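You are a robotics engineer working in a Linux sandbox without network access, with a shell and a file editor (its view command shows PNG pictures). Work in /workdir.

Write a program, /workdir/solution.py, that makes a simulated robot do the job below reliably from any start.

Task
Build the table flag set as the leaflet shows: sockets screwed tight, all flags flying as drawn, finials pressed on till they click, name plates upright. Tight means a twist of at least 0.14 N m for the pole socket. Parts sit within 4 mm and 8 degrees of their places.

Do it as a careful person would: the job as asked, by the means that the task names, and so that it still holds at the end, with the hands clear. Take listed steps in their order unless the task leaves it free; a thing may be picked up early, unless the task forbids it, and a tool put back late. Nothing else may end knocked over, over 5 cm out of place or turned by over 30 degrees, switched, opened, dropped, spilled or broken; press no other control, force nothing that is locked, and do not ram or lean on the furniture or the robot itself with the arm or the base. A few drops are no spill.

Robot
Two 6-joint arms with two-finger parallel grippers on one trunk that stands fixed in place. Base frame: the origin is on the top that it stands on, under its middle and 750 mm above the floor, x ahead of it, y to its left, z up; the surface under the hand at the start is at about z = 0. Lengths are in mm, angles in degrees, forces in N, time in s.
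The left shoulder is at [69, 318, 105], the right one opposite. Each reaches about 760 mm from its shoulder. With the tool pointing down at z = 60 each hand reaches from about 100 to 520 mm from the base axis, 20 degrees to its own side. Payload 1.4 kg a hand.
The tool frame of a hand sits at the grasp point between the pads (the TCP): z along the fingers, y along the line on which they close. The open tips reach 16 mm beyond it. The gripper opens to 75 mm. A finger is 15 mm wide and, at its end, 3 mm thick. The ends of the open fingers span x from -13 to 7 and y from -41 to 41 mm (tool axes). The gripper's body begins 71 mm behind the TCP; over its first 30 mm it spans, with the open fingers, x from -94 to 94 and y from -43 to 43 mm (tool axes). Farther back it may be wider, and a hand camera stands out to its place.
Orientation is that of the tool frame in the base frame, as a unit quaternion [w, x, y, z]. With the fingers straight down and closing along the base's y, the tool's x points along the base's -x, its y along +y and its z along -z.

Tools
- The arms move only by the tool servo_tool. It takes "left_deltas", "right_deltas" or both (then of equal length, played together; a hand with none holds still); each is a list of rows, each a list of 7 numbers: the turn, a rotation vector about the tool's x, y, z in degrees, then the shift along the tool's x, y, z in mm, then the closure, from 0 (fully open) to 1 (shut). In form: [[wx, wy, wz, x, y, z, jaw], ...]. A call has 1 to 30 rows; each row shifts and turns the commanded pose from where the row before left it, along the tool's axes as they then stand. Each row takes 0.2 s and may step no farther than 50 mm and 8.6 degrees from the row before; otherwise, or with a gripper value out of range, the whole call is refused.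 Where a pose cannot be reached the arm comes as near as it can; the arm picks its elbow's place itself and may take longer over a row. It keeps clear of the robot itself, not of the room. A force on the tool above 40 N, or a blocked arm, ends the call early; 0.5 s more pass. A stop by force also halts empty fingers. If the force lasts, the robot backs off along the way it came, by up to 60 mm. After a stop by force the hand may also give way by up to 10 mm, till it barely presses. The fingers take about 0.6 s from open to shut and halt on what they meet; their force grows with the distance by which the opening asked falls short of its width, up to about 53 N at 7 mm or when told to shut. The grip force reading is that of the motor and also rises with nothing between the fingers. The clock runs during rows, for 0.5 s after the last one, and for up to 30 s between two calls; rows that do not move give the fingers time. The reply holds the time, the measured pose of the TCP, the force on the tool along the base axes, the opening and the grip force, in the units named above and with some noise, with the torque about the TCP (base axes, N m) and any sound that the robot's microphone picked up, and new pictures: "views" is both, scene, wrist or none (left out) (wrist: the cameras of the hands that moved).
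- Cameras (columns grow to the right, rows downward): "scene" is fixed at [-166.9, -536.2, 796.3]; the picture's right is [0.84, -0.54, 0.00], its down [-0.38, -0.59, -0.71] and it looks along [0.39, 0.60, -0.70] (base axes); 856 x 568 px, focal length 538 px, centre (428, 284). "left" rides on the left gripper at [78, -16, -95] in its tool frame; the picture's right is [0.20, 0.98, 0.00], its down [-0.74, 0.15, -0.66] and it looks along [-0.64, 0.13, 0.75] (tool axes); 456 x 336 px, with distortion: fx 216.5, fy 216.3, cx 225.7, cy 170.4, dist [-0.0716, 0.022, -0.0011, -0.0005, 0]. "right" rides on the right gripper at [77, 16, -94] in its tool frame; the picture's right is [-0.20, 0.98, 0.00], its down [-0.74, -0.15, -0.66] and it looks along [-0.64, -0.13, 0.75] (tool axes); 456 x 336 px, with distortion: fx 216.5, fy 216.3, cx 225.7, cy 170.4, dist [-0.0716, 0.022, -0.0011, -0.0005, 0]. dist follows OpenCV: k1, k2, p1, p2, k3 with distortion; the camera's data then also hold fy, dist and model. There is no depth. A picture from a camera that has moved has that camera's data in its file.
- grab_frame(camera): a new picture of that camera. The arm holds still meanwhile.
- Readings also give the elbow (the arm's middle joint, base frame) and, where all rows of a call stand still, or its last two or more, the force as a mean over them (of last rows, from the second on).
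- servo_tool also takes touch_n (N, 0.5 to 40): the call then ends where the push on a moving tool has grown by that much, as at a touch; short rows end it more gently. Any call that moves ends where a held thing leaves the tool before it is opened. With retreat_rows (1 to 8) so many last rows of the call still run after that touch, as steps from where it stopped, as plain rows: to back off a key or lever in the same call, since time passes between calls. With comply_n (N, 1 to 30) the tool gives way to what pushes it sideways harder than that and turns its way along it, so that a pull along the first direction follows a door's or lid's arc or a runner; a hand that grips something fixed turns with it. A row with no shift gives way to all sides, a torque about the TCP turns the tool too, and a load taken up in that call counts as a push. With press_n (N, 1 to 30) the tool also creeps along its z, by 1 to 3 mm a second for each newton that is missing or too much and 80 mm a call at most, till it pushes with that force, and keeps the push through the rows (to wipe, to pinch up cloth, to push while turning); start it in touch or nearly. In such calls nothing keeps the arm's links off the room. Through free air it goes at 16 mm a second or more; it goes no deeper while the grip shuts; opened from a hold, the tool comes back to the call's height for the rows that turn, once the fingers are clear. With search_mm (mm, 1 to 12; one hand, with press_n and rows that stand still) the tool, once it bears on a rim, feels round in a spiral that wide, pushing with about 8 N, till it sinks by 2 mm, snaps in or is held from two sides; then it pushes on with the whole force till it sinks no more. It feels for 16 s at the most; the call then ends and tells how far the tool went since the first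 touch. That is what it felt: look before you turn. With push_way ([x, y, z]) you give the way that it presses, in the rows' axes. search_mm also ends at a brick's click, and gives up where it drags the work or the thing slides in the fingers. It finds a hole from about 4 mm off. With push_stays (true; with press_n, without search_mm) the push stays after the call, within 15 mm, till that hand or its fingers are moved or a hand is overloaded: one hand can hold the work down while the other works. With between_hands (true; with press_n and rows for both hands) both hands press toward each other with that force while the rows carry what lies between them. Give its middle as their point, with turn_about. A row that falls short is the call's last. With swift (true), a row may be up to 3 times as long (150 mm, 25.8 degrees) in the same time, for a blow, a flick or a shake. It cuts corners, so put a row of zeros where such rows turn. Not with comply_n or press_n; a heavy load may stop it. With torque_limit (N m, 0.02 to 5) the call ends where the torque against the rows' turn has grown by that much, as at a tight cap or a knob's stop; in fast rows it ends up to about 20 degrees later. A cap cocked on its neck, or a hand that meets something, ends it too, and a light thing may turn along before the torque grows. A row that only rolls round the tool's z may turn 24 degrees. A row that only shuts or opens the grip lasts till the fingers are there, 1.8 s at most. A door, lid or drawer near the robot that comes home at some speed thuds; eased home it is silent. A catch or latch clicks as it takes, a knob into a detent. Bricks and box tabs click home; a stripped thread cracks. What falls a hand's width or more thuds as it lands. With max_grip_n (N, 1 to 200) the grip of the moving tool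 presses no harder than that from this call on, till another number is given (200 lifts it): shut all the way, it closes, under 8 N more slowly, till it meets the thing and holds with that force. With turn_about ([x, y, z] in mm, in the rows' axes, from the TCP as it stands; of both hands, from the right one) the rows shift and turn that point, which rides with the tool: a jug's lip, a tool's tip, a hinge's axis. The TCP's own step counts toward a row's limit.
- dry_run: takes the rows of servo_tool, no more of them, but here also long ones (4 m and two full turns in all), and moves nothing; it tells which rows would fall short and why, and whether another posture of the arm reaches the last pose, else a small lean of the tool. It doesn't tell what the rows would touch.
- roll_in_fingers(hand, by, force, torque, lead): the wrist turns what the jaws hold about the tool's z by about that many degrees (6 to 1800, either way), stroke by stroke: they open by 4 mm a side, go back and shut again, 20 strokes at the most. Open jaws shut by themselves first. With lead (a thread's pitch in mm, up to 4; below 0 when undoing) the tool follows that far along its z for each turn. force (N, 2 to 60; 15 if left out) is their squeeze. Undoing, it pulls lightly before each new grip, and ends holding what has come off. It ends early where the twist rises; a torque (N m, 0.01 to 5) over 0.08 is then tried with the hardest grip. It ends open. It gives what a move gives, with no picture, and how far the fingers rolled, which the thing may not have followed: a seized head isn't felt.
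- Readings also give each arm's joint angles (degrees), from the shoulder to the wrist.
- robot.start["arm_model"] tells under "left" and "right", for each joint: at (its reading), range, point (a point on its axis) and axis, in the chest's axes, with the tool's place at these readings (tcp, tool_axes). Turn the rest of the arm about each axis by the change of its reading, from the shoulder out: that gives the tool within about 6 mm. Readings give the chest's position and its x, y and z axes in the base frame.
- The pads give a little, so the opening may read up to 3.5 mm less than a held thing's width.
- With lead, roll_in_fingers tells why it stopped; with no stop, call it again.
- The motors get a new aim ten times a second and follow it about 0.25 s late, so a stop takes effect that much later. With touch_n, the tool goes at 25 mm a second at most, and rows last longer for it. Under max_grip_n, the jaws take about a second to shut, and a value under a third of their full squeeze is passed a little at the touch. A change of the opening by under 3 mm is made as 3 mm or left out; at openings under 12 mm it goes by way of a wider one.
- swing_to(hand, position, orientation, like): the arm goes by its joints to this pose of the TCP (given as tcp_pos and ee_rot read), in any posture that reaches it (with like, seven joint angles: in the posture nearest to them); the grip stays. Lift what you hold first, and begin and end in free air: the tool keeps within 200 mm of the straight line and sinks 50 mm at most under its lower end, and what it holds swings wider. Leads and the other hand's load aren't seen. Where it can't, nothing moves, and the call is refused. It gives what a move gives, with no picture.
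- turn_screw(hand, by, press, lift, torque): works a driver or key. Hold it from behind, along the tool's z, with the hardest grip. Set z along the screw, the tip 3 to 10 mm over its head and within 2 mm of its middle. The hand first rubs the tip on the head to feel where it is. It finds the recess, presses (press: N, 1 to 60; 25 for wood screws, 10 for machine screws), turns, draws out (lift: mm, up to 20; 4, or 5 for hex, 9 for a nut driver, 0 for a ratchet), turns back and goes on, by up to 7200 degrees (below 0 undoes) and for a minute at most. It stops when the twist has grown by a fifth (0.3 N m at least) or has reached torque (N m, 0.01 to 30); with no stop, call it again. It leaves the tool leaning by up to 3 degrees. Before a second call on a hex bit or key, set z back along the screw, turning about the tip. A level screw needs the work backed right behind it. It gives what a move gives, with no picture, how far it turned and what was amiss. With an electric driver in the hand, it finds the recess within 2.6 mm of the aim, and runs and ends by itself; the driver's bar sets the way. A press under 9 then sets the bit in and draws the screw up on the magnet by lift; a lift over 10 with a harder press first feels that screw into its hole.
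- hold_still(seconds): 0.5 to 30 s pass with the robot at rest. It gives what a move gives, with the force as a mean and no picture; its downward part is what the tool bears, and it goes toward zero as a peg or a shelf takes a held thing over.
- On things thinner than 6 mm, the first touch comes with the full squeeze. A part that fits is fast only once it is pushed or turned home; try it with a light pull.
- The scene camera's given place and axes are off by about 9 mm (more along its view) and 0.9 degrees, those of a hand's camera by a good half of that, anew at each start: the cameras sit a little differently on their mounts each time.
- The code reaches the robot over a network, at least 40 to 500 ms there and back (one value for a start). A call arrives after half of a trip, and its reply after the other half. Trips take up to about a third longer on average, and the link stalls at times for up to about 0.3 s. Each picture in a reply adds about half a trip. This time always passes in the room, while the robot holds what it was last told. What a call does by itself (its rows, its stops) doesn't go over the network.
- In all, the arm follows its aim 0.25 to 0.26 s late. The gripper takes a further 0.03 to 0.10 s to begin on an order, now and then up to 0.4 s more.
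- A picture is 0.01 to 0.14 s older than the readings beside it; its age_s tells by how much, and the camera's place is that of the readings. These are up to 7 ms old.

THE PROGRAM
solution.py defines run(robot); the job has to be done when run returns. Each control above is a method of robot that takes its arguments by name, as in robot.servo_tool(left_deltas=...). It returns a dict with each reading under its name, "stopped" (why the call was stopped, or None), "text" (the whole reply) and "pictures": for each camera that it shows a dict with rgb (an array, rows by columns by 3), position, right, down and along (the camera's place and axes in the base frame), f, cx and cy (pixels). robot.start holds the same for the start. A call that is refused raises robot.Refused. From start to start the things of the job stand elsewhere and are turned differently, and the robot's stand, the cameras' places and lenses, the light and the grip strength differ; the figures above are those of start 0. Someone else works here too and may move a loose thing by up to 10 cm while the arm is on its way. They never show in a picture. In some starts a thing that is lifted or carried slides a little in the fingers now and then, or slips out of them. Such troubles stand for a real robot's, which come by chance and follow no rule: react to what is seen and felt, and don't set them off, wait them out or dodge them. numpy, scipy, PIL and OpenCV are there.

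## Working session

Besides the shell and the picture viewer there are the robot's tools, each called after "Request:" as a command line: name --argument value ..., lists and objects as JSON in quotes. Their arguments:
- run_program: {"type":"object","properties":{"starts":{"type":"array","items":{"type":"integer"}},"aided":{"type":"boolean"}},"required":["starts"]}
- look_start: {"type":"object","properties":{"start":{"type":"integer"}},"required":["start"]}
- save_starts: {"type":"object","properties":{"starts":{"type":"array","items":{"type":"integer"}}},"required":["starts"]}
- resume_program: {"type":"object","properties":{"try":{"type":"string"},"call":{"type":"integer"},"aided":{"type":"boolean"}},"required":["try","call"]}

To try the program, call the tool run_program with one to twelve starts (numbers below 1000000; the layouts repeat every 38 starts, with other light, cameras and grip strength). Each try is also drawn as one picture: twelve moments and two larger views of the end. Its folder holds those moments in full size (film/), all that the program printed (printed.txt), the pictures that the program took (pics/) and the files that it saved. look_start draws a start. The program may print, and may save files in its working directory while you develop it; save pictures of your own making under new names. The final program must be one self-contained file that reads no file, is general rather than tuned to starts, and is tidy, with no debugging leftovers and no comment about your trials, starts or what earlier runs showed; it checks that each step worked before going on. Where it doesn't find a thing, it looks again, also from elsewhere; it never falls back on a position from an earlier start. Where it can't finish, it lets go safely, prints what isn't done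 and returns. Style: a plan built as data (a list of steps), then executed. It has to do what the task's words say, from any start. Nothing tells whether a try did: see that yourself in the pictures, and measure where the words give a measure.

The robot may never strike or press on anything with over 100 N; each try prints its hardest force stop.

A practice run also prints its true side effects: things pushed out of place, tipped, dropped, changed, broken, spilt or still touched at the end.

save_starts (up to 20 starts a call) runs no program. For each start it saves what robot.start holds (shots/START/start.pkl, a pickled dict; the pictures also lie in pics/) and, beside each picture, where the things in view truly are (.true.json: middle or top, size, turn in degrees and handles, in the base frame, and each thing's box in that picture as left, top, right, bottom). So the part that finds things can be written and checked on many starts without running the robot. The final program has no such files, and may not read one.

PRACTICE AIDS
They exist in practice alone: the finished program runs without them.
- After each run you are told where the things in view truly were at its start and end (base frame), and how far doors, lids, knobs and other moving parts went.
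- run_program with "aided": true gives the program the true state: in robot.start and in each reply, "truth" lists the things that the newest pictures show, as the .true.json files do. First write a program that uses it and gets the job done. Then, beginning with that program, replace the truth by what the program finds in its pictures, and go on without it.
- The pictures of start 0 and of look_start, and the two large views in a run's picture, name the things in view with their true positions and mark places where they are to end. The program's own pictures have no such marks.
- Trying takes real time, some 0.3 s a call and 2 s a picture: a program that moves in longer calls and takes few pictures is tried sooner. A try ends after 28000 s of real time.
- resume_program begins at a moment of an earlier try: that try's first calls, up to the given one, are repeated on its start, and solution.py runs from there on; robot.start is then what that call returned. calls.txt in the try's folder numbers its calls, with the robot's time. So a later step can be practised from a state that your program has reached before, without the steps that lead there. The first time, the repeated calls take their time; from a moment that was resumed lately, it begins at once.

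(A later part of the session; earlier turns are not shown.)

```bash
cd /workdir && sed -n 1,330p src/l_handling.py
```

```text
# ---------------------------------------------------------------- finding a part again

def look_round(cell, point, distance, count, views=(), **options):
    """The given views of a point and so many more, each from another side."""
    views = list(views)
    for _ in range(count):
        views.append(cell.look_at(point, distance, apart_from=views, **options))
    return views


def alike(one, other, kind):
    """Whether two poses of a kind of thing are about the same."""
    axis = [kind.middle, kind.middle + (0, 0, 15), kind.middle + (15 * (kind.size[X] > kind.size[Y] + 1), 0, 0)]
    return length(carry(one, axis) - carry(other, axis)).max() < 6


def carrier(cell, thing):
    """The board that a thing stands or lies on, if any."""
    feet = carry(thing.pose, thing.kind.corners)
    return next((board for board in cell.all(POLE_BOARD, FLAG_BOARD) if board is not thing and board.distance(feet).min() < 3), None)


def locate(cell, thing):
    """Finds a thing afresh from near, and gives the views. If it is not where it was, the hands look ever farther round."""
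    kind, others, board = thing.kind, cell.others(thing), carrier(cell, thing)
    for _ in range(3):
        spot, views, reach = thing.middle(), [], 10 + 0.4 * kind.size.max()
        for count in (2, 1, 1):
            views = look_round(cell, spot, 150 + 0.4 * kind.size.max(), count, views, skip=[thing])
            known = fit_thing(kind, thing.pose, views, others)
            racked = kind in (POLE, *PLATES) and known.support > 0.6
            found = [known] + ([] if racked else search(kind, views, spot - reach, spot + reach, others))
            if not any(seen.support > 0.75 for seen in found):
                found += second_opinions(max(found, key=Thing.merit), views, others)
            best = max(found, key=lambda seen: seen.merit() + 0.06 * (seen is known))
            print(f"    {kind.name} scores {best.score:.2f} {best.support:.2f} (known {known.score:.2f} {known.support:.2f}), {length(best.middle() - spot):.1f} mm from where it was, lean {lean(best.pose):.0f}")
            if best.score < 0.2 or best.support > 0.7 and (len(views) > 2 or best.score > SURE and alike(best.pose, thing.pose, kind)):
                break
        board_moved = board and not known.support > 0.75 and not in_place(cell, board, views, spot)
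        needed = 0.8 if kind is POLE and lean(best.pose) > 45 and not alike(best.pose, thing.pose, kind) else 0.6
        if (best.score > 0.6 * SURE and kind.colours or best.support > needed) and length(best.middle() - spot) < 2 * reach and not board_moved:
            reversed_pole = kind is POLE and best.pose[:3, Z] @ thing.pose[:3, Z] < -0.5
            thing.pose, thing.score = best.pose @ (END_FOR_END if reversed_pole else np.eye(4)), best.score
            thing.has_lain |= 45 < lean(thing.pose) < 135
            if kind is FLAGS[0]:
                thing.pose = stars_up(thing, [view.without(cell.all(*FLAGS[1:])) for view in views])
            if kind in PLATES and lean(thing.pose) > 30:
                thing.pose = lettering_up(thing, views)
            elif kind in PLATES and board:  # its rack hides its foot
                standing = shift(z=board.pose[Z, 3] + BOARD_TOP - thing.pose[Z, 3]) @ thing.pose
                thing.pose = fit_thing(kind, standing, views, others, (3, 3, 0.2, 3, 3, 3)).pose
            return views
        print(f"the {kind.name} is not where it was")
        if board_moved or board and not kind.colours:
            find_again(cell, board)
            board = None
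            continue
        cell.views = look_round(cell, spot, 290, 2)
        found = search(kind, cell.views + views, spot - 170, spot + 170, others)
        if not found or found[0].score < 0.6 * SURE:
            cell.things = others
            try:
                found = find_for_sure(cell, kind, 1, *TABLE)
            finally:
                cell.things = others + [thing]
        thing.pose, cell.views = found[0].pose, []
    raise Trouble(f"the {kind.name} doesn't show clearly")


def move_along(cell, stand, to):
    """Sets the base or a board to a new pose, with all that is on it."""
    change = twist(untwist(to @ inverse(stand.pose)))
    load = cell.mounted.values() if stand is cell.base else [thing for thing in cell.loose(*PARTS) if carrier(cell, thing) is stand]
    for thing in (stand, *load):
        thing.pose = change @ thing.pose


def find_again(cell, stand):
    """Looks for the base or a board that has been moved; a board is taken to have turned the least that its outline allows."""
    known = stand.pose
    try:
        locate(cell, stand)
    finally:
        found, stand.pose = stand.pose, known
    half_turn = 180 * (stand is not cell.base and abs(wrap(heading(found) - heading(known))) > 90)
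    move_along(cell, stand, found @ turn(Z, half_turn))


def sight_stand(cell, stand, views, point):
    """The base or a board as the views show it near a point."""
    def fitted(aside):
        return fit_thing(stand.kind, shift(*stand.pose[:2, 3]) @ turn(Z, heading(stand.pose)) @ shift(*aside), views, cell.others(stand),
                         (3, 3, 0.8, 0.15, 0.15, 0.6), (6, 4, 3, 2), carry(inverse(stand.pose), [point])[0])

    seen = fitted((0, 0))
    if seen.support < 0.75:
        other = max(map(fitted, ((-7, 0), (7, 0), (-15, 0), (15, 0), (0, -7), (0, 7))), key=lambda seen: np.nan_to_num(seen.support))
        seen = other if other.support > seen.support + 0.1 else seen
    print(f"    {stand.kind.name} seen {seen.score:.2f} {seen.support:.2f}", carry(seen.pose @ inverse(stand.pose), [point])[0] - point, offset(seen.pose, stand.pose)[3:])
    return seen


def in_place(cell, stand, views, point):
    seen = sight_stand(cell, stand, views, point)
    return seen.support > 0.5 and length(carry(seen.pose @ inverse(stand.pose), [point])[0] - point) < 6


def confirm(cell, thing, view, views):
    """Checks in a new view that a thing is still where the older views showed it, and refines its pose."""
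    slack, others = (1.5, 1.5, 1.5, 3, 3, 3), cell.others(thing)
    seen = fit_thing(thing.kind, thing.pose, [view], others, slack, (4, 3, 2))
    before = thing.pose
    if seen.support < (0.3 if cell.troubles else 0.42) and seen.score < 0.8 * min(thing.score, SURE):
        raise Trouble(f"the {thing.kind.name} has moved ({seen.score:.2f} {seen.support:.2f})")
    thing.pose = fit_thing(thing.kind, thing.pose, [view, *views], others, slack, (3, 2, 2)).pose
    print(f"    confirmed {seen.score:.2f} {seen.support:.2f}", offset(thing.pose, before))


# ---------------------------------------------------------------- taking and setting down

def gripping(arm):
    return max(arm.grips.width - (4.5 if arm.grips.width > 6 else 2.6), 0.25) < arm.width < arm.grips.width + 2.5


def check_grip(arm):
    """Looks how the held thing sits between the pads, and gives the picture."""
    view, thing = arm.look().moved(np.eye(4), 0.05), arm.held
    if arm.width < min(arm.grips.width / 5, 1.5):
        arm.held, thing.pose = None, shift(z=12 - thing.middle()[Z]) @ thing.pose
        raise Trouble(f"the {thing.kind.name} is not between the fingers")
    if thing.kind is not POLE:  # the camera looks along a pole, and can't tell how it leans
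        fit_grasp(arm, [view])
    return view


def likely_turns(kind, start, views, angles):
    """The two turns of a pose about its own z, well apart, that go best with the colours in the views."""
    poses = start @ turn(Z, angles)
    scores = agreement(kind, poses, views)
    return [poses[scores.argmax()], poses[np.where(np.abs(wrap(angles - angles[scores.argmax()])) > 14, scores, -9).argmax()]]


def fit_grasp(arm, views):
    """Sets the held thing to where the views show it, and tells how well they do."""
    kind, before, rolls = arm.held.kind, inverse(arm.grasp), arm.grips.rolls
    frame = turn(Y, -np.degrees(np.arctan2(before[X, Z], before[Z, Z])))  # y along the closing line, z along the part
    pivot = carry(arm.grasp, [(-2, 0, 7)])[0] * (not rolls, not rolls, 1)
    views = [view.moved(frame @ inverse(arm.tool), view.sway) for view in views]

    def fitted(start, prior, loose=1.0, aside=np.zeros(6)):
        slack = np.array((1.2 * loose, 0.4, 1.2 * loose, 1, 2.5 * loose, 5 if rolls else 1))
        start = nudge(start @ shift(*pivot), aside) @ shift(*-pivot)
        return fit_outline(kind.drawn, start, views, slack, reaches=(4, 3, 2, 2), prior=prior, pivot=pivot)

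    starts = [frame @ before]
    if rolls:
        starts += likely_turns(kind, starts[0], views, np.arange(-60, 61, 3))
    prior = frame @ inverse(arm.taken)
    fits = [fitted(start, prior @ turn(Z, rolls * heading(inverse(prior) @ start))) for start in starts]
    best = max(fits, key=lambda fit: fit.support * ramp(fit.count, 0, fits[0].count + 1) + 0.03 * (fit is fits[0]))
    start = best.pose
    if best.support < 0.75:
        slides = np.concatenate([np.column_stack(grid((-4, 0, 4), [0], (-8, -4, 0, 4, 8), [0], (-10, 0, 10), [0])),
                                 np.column_stack(grid((-3, 3), [0], (-3, 3), [0], range(30, 331, 25) if kind in (SOCKET, FINIAL) else (-28, 28), [0]))])
        slid = max((fitted(start, None, 2, slide) for slide in slides), key=lambda fit: fit.support * min(fit.count / max(best.count, 1), 1))
        if slid.support > best.support + 0.12:
            print(f"the {kind.name} has slid in the fingers ({best.support:.2f})")
            best, arm.taken = slid, inverse(slid.pose) @ frame
    print(f"    in hand: width {arm.width:.1f} support {best.support:.2f} n {best.count}", offset(best.pose @ shift(*pivot), frame @ before @ shift(*pivot)), best.spread)
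    arm.grasp = twist(untwist(inverse(best.pose) @ frame))
    arm.held.pose = arm.tool @ inverse(arm.grasp)
    return best.support


def side_views(cell, arm, earlier):
    """Pictures of the held part's foot from the other hand, placed by where they show this hand.

    One is enough if the last of the earlier views looks at the foot from the side, too."""
    part, views = arm.held, []
    foot, hand = part.pose[:3, 3], gripper_pieces(arm.tool, arm.width)
    solids = [Solid(carry(T, solid.corners), solid.colour) for solid, T in hand + [(solid, part.pose) for solid in part.kind.drawn]]
    slanting = earlier[-1].shows([foot - 10 * UP]) > 0.5 and unit(earlier[-1].camera[:3, 3] - foot)[Z] < 0.8
    cell.busy = arm
    try:
        for _ in range(3):
            view = cell.look_at(foot, 165, skip=[part], square_to=foot - (earlier + views)[-1].camera[:3, 3], elevation=25)
            fit = fit_outline(solids, best_shift(solids, np.eye(4), [view], 10), [view], (3, 3, 3, 0.05, 0.05, 0.05), reaches=(4, 3, 2), pivot=foot)
            print(f"    side view {fit.support:.2f} n {fit.count}", fit.pose[:3, 3], "way", unit(view.camera[:3, 3] - foot))
            views += [view.moved(inverse(fit.pose), 0.4).behind(arm)] * (fit.support > 0.4)
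            if len(views) + slanting >= 2:
                break
    except Trouble as trouble:
        print(trouble)
    try:
        cell.park(cell.other(arm))
    finally:
        cell.busy = None
    return views


def close_on(arm, thing, grips, grasp):
    """Shuts the fingers on a thing that lies about as planned between them; the pads bring it into their middle."""
    arm.set_opening(0, max_grip_n=grips.force)
    arm.grips = grips
    if not gripping(arm):
        width = arm.width
        arm.set_opening(grips.opening)
        raise Trouble(f"the fingers missed the {thing.kind.name} and shut to {width:.0f} mm")
    arm.held, arm.riders, arm.grasp = thing, {}, grasp @ twist(untwist(inverse(thing.pose @ grasp) @ arm.tool) * (1, 0, 1, 0, 1, 0))
    arm.taken = arm.grasp


def let_go(arm):
    arm.held = None
    arm.set_opening(arm.grips.opening)


def withdraw(arm, by=APPROACH):
    """Draws the hand back along its fingers, as far as its joints allow."""
    tools = arm.tool @ shift(z=np.linspace(0, -by, 9))
    arm.glide(tools[np.cumprod(arm.leeway(arm.solve(tools[1:])) > 0).sum()], 8)


def take_hold(arm, thing, move):
    """Goes the last stretch to a thing, and shuts the fingers on it."""
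    tool = thing.pose @ move.grasp
    arm.glide(tool @ shift(z=-19), 8)
    arm.line_up(tool @ shift(z=-10), tool[:3, Z], 1.1)
    arm.glide(tool @ shift(z=move.grips.press), 4)
    print("    pick miss", offset(arm.tool, tool))
    if length(offset(arm.tool, tool)[3:]) > 2.2 or length(offset(arm.tool, tool)[:3]) > 9:
        raise Trouble(f"the hand doesn't get square to the {thing.kind.name}")
    close_on(arm, thing, move.grips, move.grasp)


def pick(cell, thing, move, views, rise):
    """Takes a thing and lifts it; if its board comes up with it, both are set back."""
    arm, board = move.arm, carrier(cell, thing)
    thing.missed += (thing.pose @ move.grasp,)
    cell.go(arm, arm.solve(thing.pose @ move.grasp @ shift(z=-APPROACH)), move.grips.opening)
    view = arm.look()
    confirm(cell, thing, view, views)
    before = board and sight_stand(cell, board, [view], thing.middle())
    take_hold(arm, thing, move)
    taken = arm.tool
    arm.glide(shift(z=rise) @ taken, 8)
    view = check_grip(arm)
    if before and before.support > 0.6:
        after = sight_stand(cell, board, [view], taken[:3, 3])
        if after.support < 0.3:
            arm.glide(taken, 4)
            let_go(arm)
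            cell.lost.add(board)
            raise Trouble(f"the {thing.kind.name} sticks in its {board.kind.name}")
        dragged = after.pose @ inverse(before.pose)
        if after.support > 0.6 and length((dragged @ taken - taken)[:2, 3]) > 3.5:
            move_along(cell, board, dragged @ board.pose)
    thing.missed = thing.missed[:-1]


def set_down(cell, move, rise):
    arm = move.arm
    cell.go(arm, arm.solve(shift(z=rise) @ move.goal @ arm.grasp))
    check_grip(arm)
    tool = move.goal @ arm.grasp
    arm.glide(shift(z=14) @ tool, 8)
    arm.line_up(shift(z=5) @ tool, -UP, 1.5, 2)
    arm.glide(tool, 3)
    print("    set down miss", offset(arm.tool, tool))
    thing = arm.held
    let_go(arm)
    thing.pose = move.resting
    withdraw(arm)


# ---------------------------------------------------------------- pushing with a fingertip

POKES = np.array([turn(Z, towards) @ turn(Y, 180 - tilt) @ turn(Z, roll)
                  for towards in range(0, 360, 20) for tilt in (10, 20, 30, 42, 55) for roll in range(0, 360, 30)])
POKE_RISE, SHOVE = 25.0, 45.0


def touching_poses(faces, postures, dip):
    """For each posture of the shut fingers, the tool's poses as their tips touch upright faces, dipped that far below the top.

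    A face's frame sits on its top edge, and its y points the way of the push."""
    tips = moved_balls(postures, SHUT_FINGERS)
    sunk = -dip - (tips[..., 2] - tips[..., 3]).min(-1)
    tips[..., 2] += sunk[:, None]
    dipped = np.sqrt(np.maximum(tips[..., 3] ** 2 - np.maximum(tips[..., 2], 0) ** 2, 0))
    along, ahead = faces[:, :3, X], faces[:, :3, Y]
    reach = np.where(dipped[..., None] > 0, tips[..., :3] @ ahead.T + dipped[..., None], -np.inf).max(1) + 0.6
    middle = np.average(tips[..., :3], 1, np.broadcast_to(dipped[..., None], tips[..., :3].shape)) @ along.T
    return pose(postures[:, None, :3, :3], faces[:, :3, 3] - middle[..., None] * along - reach[..., None] * ahead + sunk[:, None, None] * UP)


def best_poke(space, paths, most):
    """The cost and the posture of the best of these paths of the tool; only the so many that are easiest to reach are looked at."""
    costs = (180 - lean(paths[:, 0])) / 25 + reach_costs(space.arm, paths.reshape(-1, 4, 4), POKE_RISE).reshape(paths.shape[:2]).max(1)
    paths, costs = cheap_first(paths, costs, most)
    for tools in np.swapaxes(paths, 0, 1):
        free = np.isfinite(costs)
        costs[free] += room_costs(space, tools[free], POKE_RISE) / paths.shape[1]
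    return (costs.min(), pose(paths[costs.argmin(), 0, :3, :3])) if len(costs) else (np.inf, None)


def poke(arm, tools):
    """Comes down to the first pose of a path, pushes along it, and leaves upward."""
    arm.glide(tools[0], 6)
    arm.follow(arm.postures(tools[1:]))
    print("    pushed", offset(arm.tool, tools[-1]))
    arm.glide(shift(*(6 * unit(tools[-2, :3, 3] - tools[-1, :3, 3]) + 2 * UP)) @ arm.tool, 4)
    arm.glide(shift(z=POKE_RISE) @ arm.tool, 8)
    withdraw(arm, 22)


def best_shove(cell, errand):
    """An arm, a path of its tool and the way that a lying thing then goes, for a push to where it is easier to take."""
    thing, others, choices = errand.thing, cell.others(errand.thing), []
    body = carry(thing.pose, thing.kind.solids[0].corners)
    middle, top, height = body.mean(0), body[:, Z].max(), np.ptp(body[:, Z])
    points = np.pad(np.concatenate([thing.kind.corners, thing.kind.balls[:, :3]]), ((0, 0), (0, 1)))
    for face in turn(Z, np.arange(0, 360, 20)):
        way = face[:3, Y]
        slides = pose(position=np.outer(np.linspace(0, SHOVE, 8), way))
        gaps = gap_to_things(moved_balls(shift(z=3) @ slides @ thing.pose, points), others)
        if gaps.min() < min(gaps[0], 1) - 0.7:
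            continue
```

```bash
cd /workdir && sed -n '/## stand the China plate/,/## stand the Germany plate/p' runs/044_start69/out.txt | cut -c1-150 | head -14;  python lc.py 044_start69 1078 1090 | cut -c1-150; python -c "
from tt import *
track('044_start69','china name',1000,1110); print([c for c in vcalls('044_start69') if 1070<c<1135])"
```

```text
## stand the China plate in its slot 0
    China plate scores 0.51 0.83 (known 0.51 0.83), 1.8 mm from where it was, lean 12
    move: right cost 6.5 w 3.8 grasp at [-4.91  0.   31.73] tilt 20 goal [285.57 101.1   22.79] lean 4
    confirmed 0.07 0.65 [-0.19 -0.45 -1.76 -0.6   0.02  0.04]
    flag board seen 0.77 0.88 [-2.05  0.48 -0.19] [ 0.01 -0.02 -0.36]
      line up 0.4 1.206885817703579 [ 0.08  0.11 -0.25  0.01  0.21  0.1 ] 216
    pick miss [-0.53  0.2  -1.3   0.09  0.08 -0.02]
    in hand: width 3.2 support 0.80 n 39 [-0.81  0.13 -0.19  0.89  0.58 -1.06] [0.6  0.23 0.88 0.3  1.08 0.26]
    flag board seen 0.48 0.44 [ 1.11 -7.52  0.01] [ 0.03 -0.08 -0.32]
    move: right cost 3.0 w 3.8 grasp at [-3.05 -0.1  30.69] tilt 21 goal [285.57 101.1   22.79] lean 4
    in hand: width 3.0 support 0.62 n 38 [ 2.1  -0.19  1.2  -1.15  0.87  0.62] [0.65 0.26 0.87 0.3  1.09 0.32]
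    base seen 0.33 0.89 [ 0.76 -0.06 -0.32] [-0.09 -0.39 -0.03]
      line up 0.7 2.3199404739331526 [-0.13 -0.2   0.08 -0.32 -0.12 -0.06] 41
    in hand: width 3.0 support 0.50 n 38 [ 0.19 -0.06  0.2  -0.01 -0.56 -0.04] [0.67 0.27 0.86 0.33 1.18 0.36]
1078 servo r 13 [ 322 -390   74] [-27   1 115  53  71 -21] w 17.9 F [ 3 -1  2] 
1079 servo r 1 views=wrist [ 322 -390   74] [-27   1 115  53  71 -21] w 17.9 F [ 4 -2  2] 
1080 servo r 5 [ 328 -384   50] [-25   3 119  47  72 -20] w 17.9 F [ 3 -3  2] 
1081 servo r 9 [ 331 -383   43] [-25   4 119  45  72 -19] w 17.9 F [0 0 2] 
1082 servo r 9 [ 332 -384   43] [-25   4 119  46  72 -19] w 17.9 F [-1  0  2] 
1083 servo r 9 [ 332 -384   46] [-25   4 119  46  72 -19] w 17.9 F [0 0 1] 
1084 servo r 5 [ 335 -382   34] [-24   5 120  43  72 -19] w 17.9 F [-1 -1  2] 
1085 servo r 2 max_grip_n=45 [ 336 -384   33] [-24   5 120  42  73 -19] w 3.2 F [-3  2  3] 
1086 servo r 6 [ 330 -386   58] [-24   4 116  50  75 -19] w 3.2 F [-1 -1 -8] 
1087 servo r 1 views=wrist [ 330 -386   58] [-24   4 116  50  75 -19] w 3.2 F [ 0  0 -8] 
1088 swing r 0 [ 327 -394   55] [-24   4 116  50  78 -20] w 3.2 F [ 2 -1 -2] 
1088 dry_r r 30 every row is in reach
1089 servo r 30 [287  88  79] [ 58  26  83  47  78 -32] w 3.0 F [0 0 3] 
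1090 servo r 1 [286  88  77] [ 58  26  84  47  78 -32] w 3.0 F [1 0 2] 
1001 (340, -386, 25, -1, 0); 1087 (333, -390, 50, -2, 8); 1091 (283, 102, 70, 92, 9); 1093 (283, 100, 55, 91, 9); 1108 (288, 95, 39, 90, 0); 
[1075, 1077, 1079, 1087, 1091, 1093, 1108, 1112, 1115, 1118, 1120, 1122, 1124, 1126, 1128, 1130, 1132, 1134]
```

```bash
cd /workdir && sed -n 1,175p src/h_search.py
```

```text
# ---------------------------------------------------------------- finding things

SURE = 0.5  # the score from which a thing counts as found
SHOWY = (BASE, SOCKET, FINIAL, TRAY, *FLAGS, *PLATES)


def best_views(views, point, radius, count, face=None):
    """Views that show much of a ball round a point, from near and from different sides; of a flat thing, those that show its face."""
    ball = point + radius * np.array([(0, 0, 0), (1, 0, 0), (-1, 0, 0), (0, 1, 0), (0, -1, 0), (0, 0, 0.3)])
    ways = np.array([view.camera[:3, 3] - point for view in views])
    worth, chosen = np.array([view.shows(ball) for view in views]) / (length(ways) + radius), []
    worth *= 1 if face is None else 0.1 + ramp(np.abs(unit(ways) @ face), 0.15, 0.5)
    least = 0.2 * worth.max()
    while len(chosen) < count and worth.max() > least:
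        chosen.append(worth.argmax())
        worth *= 1 - 0.4 * ramp(unit(ways) @ unit(ways[chosen[-1]]), 0.9, 1)
        worth[chosen[-1]] = 0
    return [views[k] for k in chosen]


def colour_spots(views, colour, height, width, low, high):
    """The places at that height, best first, where the views agree on a patch of the colour up to that wide."""
    step = max(2.5, width / 12)
    points = np.dstack(np.broadcast_arrays(*np.meshgrid(np.arange(low[0], high[0], step), np.arange(low[1], high[1], step)), float(height)))
    total, voters = 0, 1e-3
    for view in views:
        weight = (200 / (length(points - view.camera[:3, 3]) + 50)) ** 3
        votes, say = view.votes(colour, view.pixels(points))
        total, voters = total + weight * votes, voters + weight * say
    share = cv2.GaussianBlur(np.float32(ramp(total / voters, -0.6, 0.8) * (voters > 0.03)), (0, 0), width / step / 3.5)
    patch = cv2.morphologyEx(share, cv2.MORPH_TOPHAT, np.ones((int(3 * width / step) | 1,) * 2, np.uint8))
    peaks = (patch >= cv2.dilate(patch, np.ones((int(width / step) | 1,) * 2, np.uint8))) & (patch > 0.04)
    return points[peaks][np.argsort(-patch[peaks])]


def agreement(kind, poses, views, stride=1):
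    """For each pose, how well the views show the kind's colours where its surface would be; about 1 at best."""
    total, weights = 0, 1e-9
    for view in views:
        to_camera, votes, voters, whole = inverse(view.camera) @ poses, 0, 0, 1e-9
        for colour, skin in kind.skin.items():
            local, normals = carry(to_camera, skin[::stride, :3]), skin[::stride, 3:] @ np.swapaxes(to_camera[:, :3, :3], 1, 2)
            facing = np.maximum(-np.einsum("nij,nij->ni", normals, local), 0) / length(local) * stride / kind.area
            vote, say = view.votes(colour, to_pixels(local))
            votes, voters, whole = votes + (facing * vote).sum(1), voters + (facing * say).sum(1), whole + facing.sum(1)
        weight = 200 / length(view.camera[:3, 3] - poses[:, :3, 3].mean(0))
        total = total + weight * np.maximum(votes, -0.3 * voters)
        weights = weights + weight * (0.2 * whole + 0.8 * voters) * (0.8 + 0.2 / whole)
    return total / weights


def rough_poses(kind, spot, views):
    """A few resting poses near a spot that go best with the colours in the views, and the best one's agreement."""
    reach = kind.size.max()
    steps = np.linspace(-0.35, 0.35, 3 if reach < 50 else 6) * min(reach, 120)
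    x, y, z, yaw, rest = grid(steps, steps, (0, BOARD_TOP)[:1 + (reach < 150)], np.arange(0, 360, 20 if reach < 50 else 12), range(len(kind.rests)))
    poses = shift(spot[0] + x, spot[1] + y, z) @ turn(Z, yaw) @ kind.rests[rest]
    hopeful = np.argsort(-agreement(kind, poses, views[:4], stride=4 if reach < 50 else 12))[:400]
    poses, groups = poses[hopeful], (rest * 4 + yaw // 90)[hopeful]
    scores = agreement(kind, poses, views, stride=2)
    order = np.argsort(-scores)
    return scores.max(), poses[order[np.sort(np.unique(groups[order], return_index=True)[1])[:6]]]


def match_colours(kind, poses, views):
    """The best three of the poses, each moved about till it goes best with the colours in the views."""
    reach, tilts, rng = kind.size.max(), 0.6 * (len(kind.rests) > 1), np.random.default_rng(0)
    spread = np.r_[np.array([1, 1, max(tilts, 0.15)]) * min(reach / 7, 12), np.array([tilts, tilts, 1]) * min(12, 900 / reach)]
    poses = poses @ shift(*kind.middle)
    for count, scale in zip(np.linspace(6, 3, 12).astype(int), np.geomspace(1, 0.08, 12)):
        poses = poses[:count]
        moves = rng.normal(size=(len(poses), 30, 6)) * (rng.random((len(poses), 30, 6)) < 0.5) * spread * scale
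        moves[:, 0] = 0
        tried = nudge(poses[:, None], moves)
        tried[..., 2, 3] -= np.minimum(carry(tried, kind.corners - kind.middle)[..., 2].min(-1) + 3, 0)
        scores = agreement(kind, tried.reshape(-1, 4, 4) @ shift(*-kind.middle), views, 1 + (scale > 0.3)).reshape(len(poses), -1)
        poses = tried[np.arange(len(poses)), scores.argmax(1)][np.argsort(-scores.max(1))]
    return poses @ shift(*-kind.middle)


def fit_thing(kind, start, views, others, slack=None, reaches=(7, 4, 3, 2), pivot=None):
    """The thing with its outline fitted to the views, scored from 0 to about 1 by edges and colours."""
    slack = (5, 5, 5) + (min(15, 800 / kind.size.max()),) * 3 if slack is None else slack
    near = [other for other in others if other.distance(carry(start, [kind.middle]))[0] < 200 and other.kind is not LEAFLET]
    blockers = [piece for other in near for piece in other.pieces()]
    fit = fit_outline(kind.drawn, start, views, slack, blockers, reaches, pivot=kind.middle if pivot is None else pivot)
    colours = agreement(kind, fit.pose[None], views)[0] if kind.colours else fit.support
    return Thing(kind, fit.pose, float(np.sqrt(fit.support * max(colours, 0.01)) * ramp(fit.count, 0, 30)), fit.support if fit.count > 12 else np.nan)


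def right_way_round(thing, views, others):
    """The best of the poses in which a thing with much the same outline could be lying."""
    if thing.kind in FLAGS:
        flips = [shift(49, 0, 30) @ turn(axis, 180) @ shift(-49, 0, -30) for axis in (X, Y, Z)]
    elif thing.kind is BASE:
        flips = [shift(x) @ turn(Z, half_turn) for x in (0, -12, 12, -24, 24) for half_turn in (0, 180)][1:]
    elif thing.kind in (BOARD, POLE_BOARD, FLAG_BOARD):
        flips = [turn(Z, 90)]
    else:
        flips = [shift(*thing.kind.middle) @ turn(X, 180) @ shift(*-thing.kind.middle)]
    return max([thing] + [fit_thing(thing.kind, thing.pose @ flip, views, others) for flip in flips], key=Thing.merit)


def stars_up(flag, views):
    """The pose of the Chinese flag, turned over if the views show its stars at the other end of the sleeve."""
    def yellowness(at):
        spots, total, weight = carry(at, np.column_stack(grid((18, 21, 24), [0], (41.5, 44.5, 47.5)))), 0, 1
        for view in views:
            pixels = view.pixels(spots)[None]
            red, green, blue = (sample(view.rgb, pixels)[0] * view.gains + 1).T
            say = sample(view.open, pixels)[0] / 255 * abs(unit(view.camera[:3, 3] - at[:3, 3]) @ at[:3, Y])
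            total, weight = total + say @ ((green - blue) / (red + green + blue)), weight + say.sum()
        return total / weight

    over = flag.pose @ shift(z=60) @ turn(X, 180)
    return over if yellowness(over) > yellowness(flag.pose) + 0.02 else flag.pose


def lettering_up(plate, views):
    """The pose of a name plate, turned over if the views show its lettering in the lower half."""
    over, darker = plate.pose @ shift(z=plate.kind.size[Z]) @ turn(X, 180), 0
    spots = carry(np.array([plate.pose, over]), np.column_stack(grid(np.arange(-36, 36), [0], (21, 23, 25))))
    for view in views:
        light = np.log(sample(view.rgb, view.pixels(spots)).mean(-1) + 1)
        darker += sample(view.open, view.pixels(spots)).min(0) / 255 @ (light[0] - light[1]) * abs(unit(view.camera[:3, 3] - plate.middle()) @ over[:3, Y])
    return over if darker > 0 else plate.pose


def second_opinions(thing, views, others):
    """The thing fitted afresh round the same place: from every way in which it may rest or, if it has no colour, by its edges alone."""
    kind = thing.kind
    if not kind.colours:
        starts = [best_shift(kind.drawn, thing.pose, views, 20)]
    else:
        poses = shift(*thing.middle()[:2], BOARD_TOP / 2) @ turn(Z, np.arange(0, 360, 20)) @ kind.rests[:, None]
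        starts = [match_colours(kind, some, views)[0] for some in poses.reshape(-1, 6, 4, 4)]
    return [fit_thing(kind, start, views, others) for start in starts]


def bands(view, long, broad, low, high, others):
    """The ends of the straight bands of that size that a view shows best between two corners, apart from the outlines of known things."""
    stands = [other for other in others if other.kind in (BASE, POLE_BOARD, FLAG_BOARD)]
    unknown = view.without([other for other in others if other not in stands]).open > 0
    for piece in (piece for stand in stands for piece in stand.pieces()):
        unknown &= cv2.morphologyEx(np.uint8(view.open_area(0, [piece])), cv2.MORPH_GRADIENT, np.ones((7, 7), np.uint8)) == 0
    middle, reach = (low[:2] + high[:2]) / 2, (length(high[:2] - low[:2]) + long) / 2
    points = np.dstack(np.broadcast_arrays(*np.meshgrid(np.arange(-reach, reach, 4), np.arange(-reach, reach)), 0.0))
    found, half = [], round(0.55 * broad)
    for frame in shift(*middle, BOARD_TOP) @ turn(Z, np.arange(0, 180, 2)):
        places = carry(frame, points)
        pixels = view.pixels(places)
        rgb = cv2.blur(np.float32(sample(view.rgb, pixels)), (4, 1))
        slope = length(np.roll(rgb, 1, 0) - np.roll(rgb, -1, 0))
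        edges = slope / (slope + 0.1 * length(rgb) + 6) * sample(np.uint8(unknown), pixels)
        lines = cv2.dilate(cv2.blur(cv2.dilate(edges, np.ones((2, 1))), (int(long / 4), 1)), np.ones((2 + (broad > 10) * 2, 1)))
        clutter = np.minimum(np.roll(lines, half + 7, 0), np.roll(lines, -half - 7, 0))
        scores = np.minimum(np.roll(lines, half + 1, 0), np.roll(lines, 1 - half, 0)) - 0.5 * clutter
        scores *= ((places[..., :2] > low[:2]) & (places[..., :2] < high[:2])).all(-1)
        found.append((scores.max(), carry(frame, points.reshape(-1, 3)[scores.argmax()] + np.outer((-0.5, 0.5), (long, 0, 0)))))
    found = [ends for score, ends in sorted(found, key=lambda band: -band[0]) if score > 0.1]
    return [ends for k, ends in enumerate(found) if all(length(ends.mean(0) - better.mean(0)) > 25 for better in found[:k])][:2]


def search_by_edges(kind, views, low, high, others):
    """The best fit of a lying thing without a colour of its own, as a list of one, or of none if nothing fits well."""
    size, found = np.sort(kind.solids[0].high - kind.solids[0].low), []

    def fitted(start, views):
        thing = fit_thing(kind, start, views, others)
        axis = carry(thing.pose, kind.middle + np.outer(np.linspace(-0.5, 0.5, 20), kind.size * (kind.size == kind.size.max())))
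        if min(axis[:, Z].min(), *(other.distance(axis).min() for other in others)) < -0.5 or sum(view.shows(axis) for view in views) < 1.3:
            thing.score = 0
        return thing
```

```bash
cd /workdir && cat off.py vv.py | head -80; grep -n "def \|^class " src/d_vision.py src/b_shapes.py; grep -n -A12 "def merit" src/b_shapes.py
```

```text
# off.load(run, ck) -> the cell as checkpointed, without a robot
import S,pickle,time
from S import *
np.set_printoptions(precision=1,suppress=True,linewidth=170)
def _named():
    out={}
    for k,v in vars(S).items():
        if isinstance(v,type) and v.__module__=='S' or isinstance(v,(Kind,Thing,Grips)): out[k]=v
        elif isinstance(v,(tuple,list)) and v and isinstance(v[0],(Kind,Thing,Grips)): out.update({f'{k}{i}':x for i,x in enumerate(v)})
    return out
def load(run,ck):
    named=_named(); named['robot']=None
    class U(pickle.Unpickler):
        def persistent_load(s,k): return named[k]
    with open(f'/workdir/runs/{run}/ck_{ck:04d}.pkl','rb') as f:
        pickle.load(f); cell,state=U(f).load()
    cell.busy=None; cell.zones=[]; cell.lost=getattr(cell,'lost',set()); cell.troubles=getattr(cell,'troubles',0)
    for a in cell.arms: a.riders=getattr(a,'riders',{}); a.shunned=getattr(a,'shunned',[]); a.heard=''; a.stale=getattr(a,'stale',0); a.arrived=getattr(a,'arrived',None)
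    return cell
# vv.py run kind half cols [calls...] : crops round the held thing (or the one of that kind nearest the picture's middle), with the believed outline
import sys,glob
from lg import *
from mont import mont
KINDS={k.name:k for k in [*[k for k in globals().values() if isinstance(k,Kind)],UNSEEN.kind,BASE,POLE_BOARD,FLAG_BOARD,SOCKET,FINIAL,POLE,TRAY,LEAFLET,*FLAGS,*PLATES]}
def vload(run,call):
    d=pickle.load(open(f'/workdir/runs/{run}/views/{call:04d}.pkl','rb')); v=unpack(d); v.things=[Thing(KINDS[n],p) for n,p,h in d['things']]; v.held=next((t for t,x in zip(v.things,d['things']) if x[2]),None); return v
def calls(run): return sorted(int(f[-8:-4]) for f in glob.glob(f'/workdir/runs/{run}/views/*.pkl'))
def shot(v,p,half,n=250,things=(),label=''):
    l=carry(inverse(v.camera),[p])[0]; c=to_pixels(l); h=half*FOCAL/max(l[2],60); s=n/(2*h); M=np.array([[-s,0,(c[0]+h)*s],[0,-s,(c[1]+h)*s]])
    im=cv2.warpAffine(np.clip(v.rgb*v.gains*1.15,0,255).astype(np.uint8)[...,::-1],M,(n,n),flags=cv2.INTER_CUBIC)
    for t in things:
        for u in trace(t.kind.solids,t.pose,v,()).pixels@M[:,:2].T+M[:,2]: cv2.circle(im,(int(u[0]*8),int(u[1]*8)),5,(0,255,0),-1,cv2.LINE_AA,3)
    cv2.putText(im,label,(3,12),0,.45,(255,255,0),1); return im
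if __name__=='__main__':
    run,kind,half,cols=sys.argv[1],sys.argv[2],float(sys.argv[3]),int(sys.argv[4]); cs=[int(c) for c in sys.argv[5:]] or calls(run); ims=[]
    if len(cs)==2 and cs[1]<0: cs=[c for c in calls(run) if cs[0]<=c<=-cs[1]]
    for c in cs:
        v=vload(run,c); ts=[t for t in v.things if kind in t.kind.name]
        t=v.held if v.held in ts else min(ts,key=lambda t:length(v.pixels([t.middle()])[0]-CENTRE)+length(t.middle()-v.camera[:3,3]))
        ims.append(shot(v,t.middle(),half,1000//cols,[t],f'{c}{"H" if t is v.held else ""}'))
    cv2.imwrite('/workdir/v/a.png',mont(ims,cols))
src/d_vision.py:8:def straighten(picture):
src/d_vision.py:18:def sample(image, pixels):
src/d_vision.py:23:def to_pixels(points):
src/d_vision.py:27:def to_rays(pixels):
src/d_vision.py:31:class View:
src/d_vision.py:35:    def __init__(self, picture):
src/d_vision.py:38:    def place(self, tool, camera, gains):
src/d_vision.py:43:    def moved(self, change, sway):
src/d_vision.py:50:    def without(self, things):
src/d_vision.py:56:    def behind(self, arm):
src/d_vision.py:63:    def showing(self, earlier):
src/d_vision.py:74:    def votes(self, colour, pixels):
src/d_vision.py:81:    def pixels(self, points):
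src/d_vision.py:84:    def shows(self, points):
src/d_vision.py:88:    def paint(self, canvas, solid, T, value=1, corner=(0, 0)):
src/d_vision.py:95:    def open_area(self, margin, blockers=()):
src/d_vision.py:102:    def depth(self, rays, blockers=()):
src/d_vision.py:115:class Outline:
src/d_vision.py:125:def trace(solids, T, view, blockers):
src/d_vision.py:160:def rays_at(pixels, depth):
src/d_vision.py:164:def clip_near(corners, near=20.0):
src/d_vision.py:171:def find_edges(outline, solids, view, reach):
src/d_vision.py:194:def outline_motion(outline, T, view, centre):
src/d_vision.py:204:class Fit:
src/d_vision.py:211:def fit_outline(solids, start, views, slack, blockers=(), reaches=(6, 3, 2), prior=None, pivot=(0, 0, 0)):
src/d_vision.py:249:def best_shift(solids, T, views, reach):
src/b_shapes.py:5:class Solid:
src/b_shapes.py:8:    def __init__(self, corners, colour=None):
src/b_shapes.py:16:    def distance(self, points):
src/b_shapes.py:20:    def entry(self, eye, rays):
src/b_shapes.py:27:    def skin(self, count):
src/b_shapes.py:37:    def balls(self):
src/b_shapes.py:46:def box(xs, ys, zs, colour=None):
src/b_shapes.py:50:def lathe(profile, colour=None, at=(0, 0)):
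src/b_shapes.py:56:def rim(height, radius):
src/b_shapes.py:60:class Kind:
src/b_shapes.py:63:    def __init__(self, name, solids, colours=(), rests=((0, 0),), rims=()):
src/b_shapes.py:80:class Thing:
src/b_shapes.py:90:    def pieces(self):
src/b_shapes.py:93:    def merit(self):
src/b_shapes.py:97:    def bounds(self):
src/b_shapes.py:101:    def at(self, *point):
src/b_shapes.py:104:    def middle(self):
src/b_shapes.py:107:    def distance(self, points):
src/b_shapes.py:112:def obstacle(name, solids, at=np.eye(4)):
src/b_shapes.py:126:def finger_balls():
src/b_shapes.py:149:def moved_balls(T, balls):
src/b_shapes.py:154:def gripper_balls(side, width):
src/b_shapes.py:159:def gripper_pieces(tool, width):
93:    def merit(self):
94-        """How likely this pose is among others of the same thing, by the pictures and by the ways in which it can rest."""
95-        return self.score + np.nan_to_num(self.support) - 0.25 * ramp(np.abs(lean(self.kind.rests) - lean(self.pose)).min(), 8, 25)
96-
97-    def bounds(self):
98-        corners = carry(self.pose, self.kind.corners)
99-        return corners.min(0), corners.max(0)
100-
101-    def at(self, *point):
102-        return carry(self.pose, [point])[0]
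103-
104-    def middle(self):
105-        return self.at(*self.kind.middle)
```

```bash
cd /workdir && sed -n 175,215p src/h_search.py; cat > t124.py <<'E'
# ink evidence for plate hypotheses
from vv import *
import off
def ink_on(at,view):
    x,z=np.meshgrid(np.arange(-42,42.1,0.5),np.arange(0,38.1,0.5))
    face=np.copysign(2,carry(inverse(at),[view.camera[:3,3]])[0,Y])
    pixels=view.pixels(carry(at,np.dstack([x,np.full_like(x,face),z]).reshape(-1,3))).reshape(*x.shape,2)
    light=np.float32(np.log(sample(view.rgb,pixels).mean(-1)+10))
    shown=cv2.erode(sample(view.open,pixels),np.ones((5,9)))>250
    return x,z,cv2.morphologyEx(light,cv2.MORPH_BLACKHAT,np.ones((1,9))).clip(0,0.4)*shown,shown,light
def ev(at,view):
    x,z,ink,shown,light=ink_on(at,view)
    sq=abs(unit(view.camera[:3,3]-carry(at,[(0,0,17)])[0])@at[:3,Y])
    sc=[100*(np.interp(np.abs(z-h),(3,7.5,10,12),(1,-1,-1,0))*ink).mean() for h in (12,13,14,15,16,18,19,20,21,22)]
    return sq,shown.mean(),max(sc),length(view.camera[:3,3]-at[:3,3])
if __name__=='__main__':
    run='044_start69'
    for group in ((1115,1118),(1126,1128,1130),(1134,1136,1138),(1148,1150)):
        cs=[c for c in calls(run) if group[0]<=c<=group[-1]]; vs=[vload(run,c) for c in cs]
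        th=vs[-1].things; pl=[t for t in th if t.kind is PLATES[1]][0]; others=[t for t in th if t is not pl and t.kind.name!='room not yet seen']
        board=[t for t in th if t.kind is FLAG_BOARD][0]
        found=search(pl.kind,vs,pl.middle()-46,pl.middle()+46,others)+[fit_thing(pl.kind,pl.pose,vs,others)]
        found+=[fit_thing(pl.kind,board.pose@shift(*RACKS[1],BOARD_TOP)@shift(z=4*abs(e))@turn(Y,5.3*e)@turn(X,l),vs,others) for e,l in ((0,0),(1,0),(-1,0))]
        print(cs)
        for f in found: print(f' {f.score:.2f} {f.support:.2f} lean {lean(f.pose):.0f}',(inverse(board.pose)@f.pose@shift(z=17))[:3,3].round(1),[np.round(ev(f.pose,v),2) for v in vs])
E
python t124.py
```

```text
        return thing

    for view in views[-4:]:
        eye = view.camera[:3, 3]
        for ends in bands(view, size[2], size[1], np.maximum(low[:2], eye[:2] - 350), np.minimum(high[:2], eye[:2] + 350), others):
            near = best_views(views, ends.mean(0), 50, 4)
            for heights in ((4, 4), (12, 12), (4, 17), (17, 4), (4, 35), (35, 4), (12, 45), (45, 12), (25, 25)):
                first, last = eye + (ends - eye) * ((eye[Z] - np.array(heights)) / (eye[Z] - BOARD_TOP))[:, None]
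                way, across = unit(last - first), unit(np.cross(UP, last - first))
                along = pose(np.column_stack([way, across, np.cross(way, across)]) @ kind.rests[-1][:3, :3], (first + last) / 2)
                found.append((fitted(along @ shift(*-kind.middle), near), near))
    for best, near in sorted(found, key=lambda choice: -choice[0].score)[:1]:
        slides = shift(*np.outer(np.arange(-36, 37, 4), kind.size == kind.size.max()).T)
        best = max((fitted(best.pose @ slide, near) for slide in slides), key=lambda thing: thing.score)
        return [right_way_round(best, near, others)] * (best.score > 0.5)
    return []


def search(kind, views, low, high, others, count=1):
    """Things of a kind that the views show between two corners of the table, the likeliest first; the others are known."""
    if not kind.colours:
        return search_by_edges(kind, views, low, high, others)
    reach = kind.size.max()
    views = [view.without([other for other in others if other.kind in SHOWY]) for view in views]
    heights, found = carry(kind.rests, [kind.middle])[:, 0, 2] + BOARD_TOP / 2, []
    heights = (heights.min(), heights.max()) if np.ptp(heights) > 10 else (heights.mean(),)
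    for groups, most in (([views], 2 * count + 2), ([[view] for view in views[-8:]], 1)):  # what is thin or half hidden may show in one view only
        seeds = []
        for group, height, colour in itertools.product(groups, heights, kind.colours[:1 + (kind is FLAGS[2])]):
            known = [thing for thing in found if thing.score > SURE] + [other for other in others if other.kind is LEADS or other.kind.name == "mast"]
            for spot in colour_spots([view.without(known) for view in group], colour, height, 0.6 * reach, low, high)[:most]:
                near = best_views(views, spot, 0.3 * reach, 6 if reach < 50 else 9)
                if len(near) > 1:
                    seeds.append((*rough_poses(kind, spot, near), near))
        for score, poses, near in sorted(seeds, key=lambda seed: -seed[0])[:2 * count + 1]:
            if score > 0 and all(thing.score < 0.6 or thing.distance(carry(poses[0], [kind.middle]))[0] > 4 for thing in found):
                best = max((fit_thing(kind, start, near, others) for start in match_colours(kind, poses, near)), key=Thing.merit)
                if kind in FLAGS:
                    near = best_views(views, best.middle(), 0.3 * reach, 9, best.pose[:3, Y]) or near
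                    best = fit_thing(kind, best.pose, near, others)
                found.append(right_way_round(best, near, others))
[1115, 1118]
 0.79 0.79 lean 74 [-14.7 -85.5  23.1] [array([  0.8,   1. ,  -0. , 181. ]), array([  0.3,   1. ,  -0. , 211.7])]
 0.53 0.53 lean 3 [  1.4 -55.4  22.1] [array([  0.1,   1. ,   0. , 198.2]), array([  0.8,   1. ,   0.1, 186.1])]
 0.54 0.54 lean 7 [  1.2 -56.4  25.9] [array([  0.1,   1. ,   0. , 193.6]), array([  0.8,   1. ,   0.1, 183.5])]
 0.49 0.49 lean 9 [  0.7 -56.3  27.4] [array([  0. ,   1. ,   0. , 191.8]), array([  0.8,   1. ,   0.2, 182. ])]
 0.62 0.62 lean 6 [ -1.1 -56.9  28.6] [array([  0. ,   1. ,   0. , 191.5]), array([  0.8,   1. ,  -0. , 181.7])]
[1126, 1128, 1130]
 0.80 0.80 lean 101 [ -0.  -74.5  15.2] [array([  0.2,   1. ,   0. , 288.5]), array([  0.7,   1. ,   0.1, 191.2]), array([  1. ,   1. ,  -0. , 182.5])]
 0.73 0.73 lean 4 [  3.3 -54.5  24.5] [array([  0.6,   0.8,   0.1, 290.9]), array([  0.6,   1. ,   0.3, 198.6]), array([  0.2,   0.8,   0. , 194.4])]
 0.72 0.72 lean 4 [  3.2 -54.5  24.6] [array([  0.6,   0.8,   0.1, 290.9]), array([  0.6,   1. ,   0.3, 198.7]), array([  0.2,   0.8,   0. , 194.2])]
 0.69 0.69 lean 8 [  3.7 -55.1  29.3] [array([  0.6,   0.8,   0.1, 289.1]), array([  0.6,   1. ,   0.1, 194.4]), array([  0.2,   0.8,   0.1, 189.7])]
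 0.83 0.83 lean 2 [  2.3 -55.2  32.5] [array([  0.6,   0.7,   0.1, 290.4]), array([  0.6,   1. ,   0.3, 192.8]), array([  0.3,   0.8,  -0.1, 186.8])]
[1134, 1136, 1138]
 0.70 0.70 lean 70 [  5.9 -68.5  26.9] [array([  0.7,   1. ,  -0. , 212.3]), array([  1. ,   1. ,   0.2, 196.4]), array([  0.6,   1. ,   0.1, 176.4])]
 0.52 0.52 lean 3 [  2.1 -55.9  26. ] [array([  0.2,   1. ,   0. , 213. ]), array([  0.6,   1. ,  -0. , 221.8]), array([  0.6,   1. ,   0.2, 195. ])]
 0.74 0.74 lean 15 [  0.8 -56.4  22.5] [array([  0. ,   1. ,   0. , 215.3]), array([  0.8,   1. ,   0. , 221.7]), array([  0.7,   1. ,   0.1, 192.1])]
 0.69 0.69 lean 11 [  1.5 -54.9  25.6] [array([  0. ,   1. ,  -0. , 213.5]), array([  0.7,   1. ,  -0.1, 220.3]), array([  0.7,   1. ,   0.3, 193.3])]
 0.98 0.98 lean 9 [  2.3 -53.4  27.8] [array([  0.1,   1. ,  -0. , 212.7]), array([  0.7,   1. ,   0.5, 219.9]), array([  0.7,   1. ,   0.8, 195.7])]
[1148, 1150]
 0.78 0.78 lean 91 [  5.9 -66.9  14.6] [array([  0.8,   1. ,   0. , 181. ]), array([  0.7,   1. ,   0. , 197.6])]
 0.71 0.71 lean 89 [ -1.8 -76.2  17.1] [array([  0.8,   1. ,  -0. , 175.4]), array([  0.7,   0.9,  -0.1, 188.9])]
 0.93 0.93 lean 6 [  1.2 -56.1  25.1] [array([  0.1,   1. ,  -0. , 184.8]), array([  0.7,   0.9,   0. , 197.7])]
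 0.80 0.80 lean 3 [  1.1 -56.7  27.5] [array([  0.1,   1. ,  -0. , 182.4]), array([  0.8,   0.8,   0.6, 194.8])]
 0.93 0.93 lean 6 [  1.1 -56.1  25.2] [array([  0.1,   1. ,  -0. , 184.7]), array([  0.7,   0.9,   0.1, 197.6])]
```

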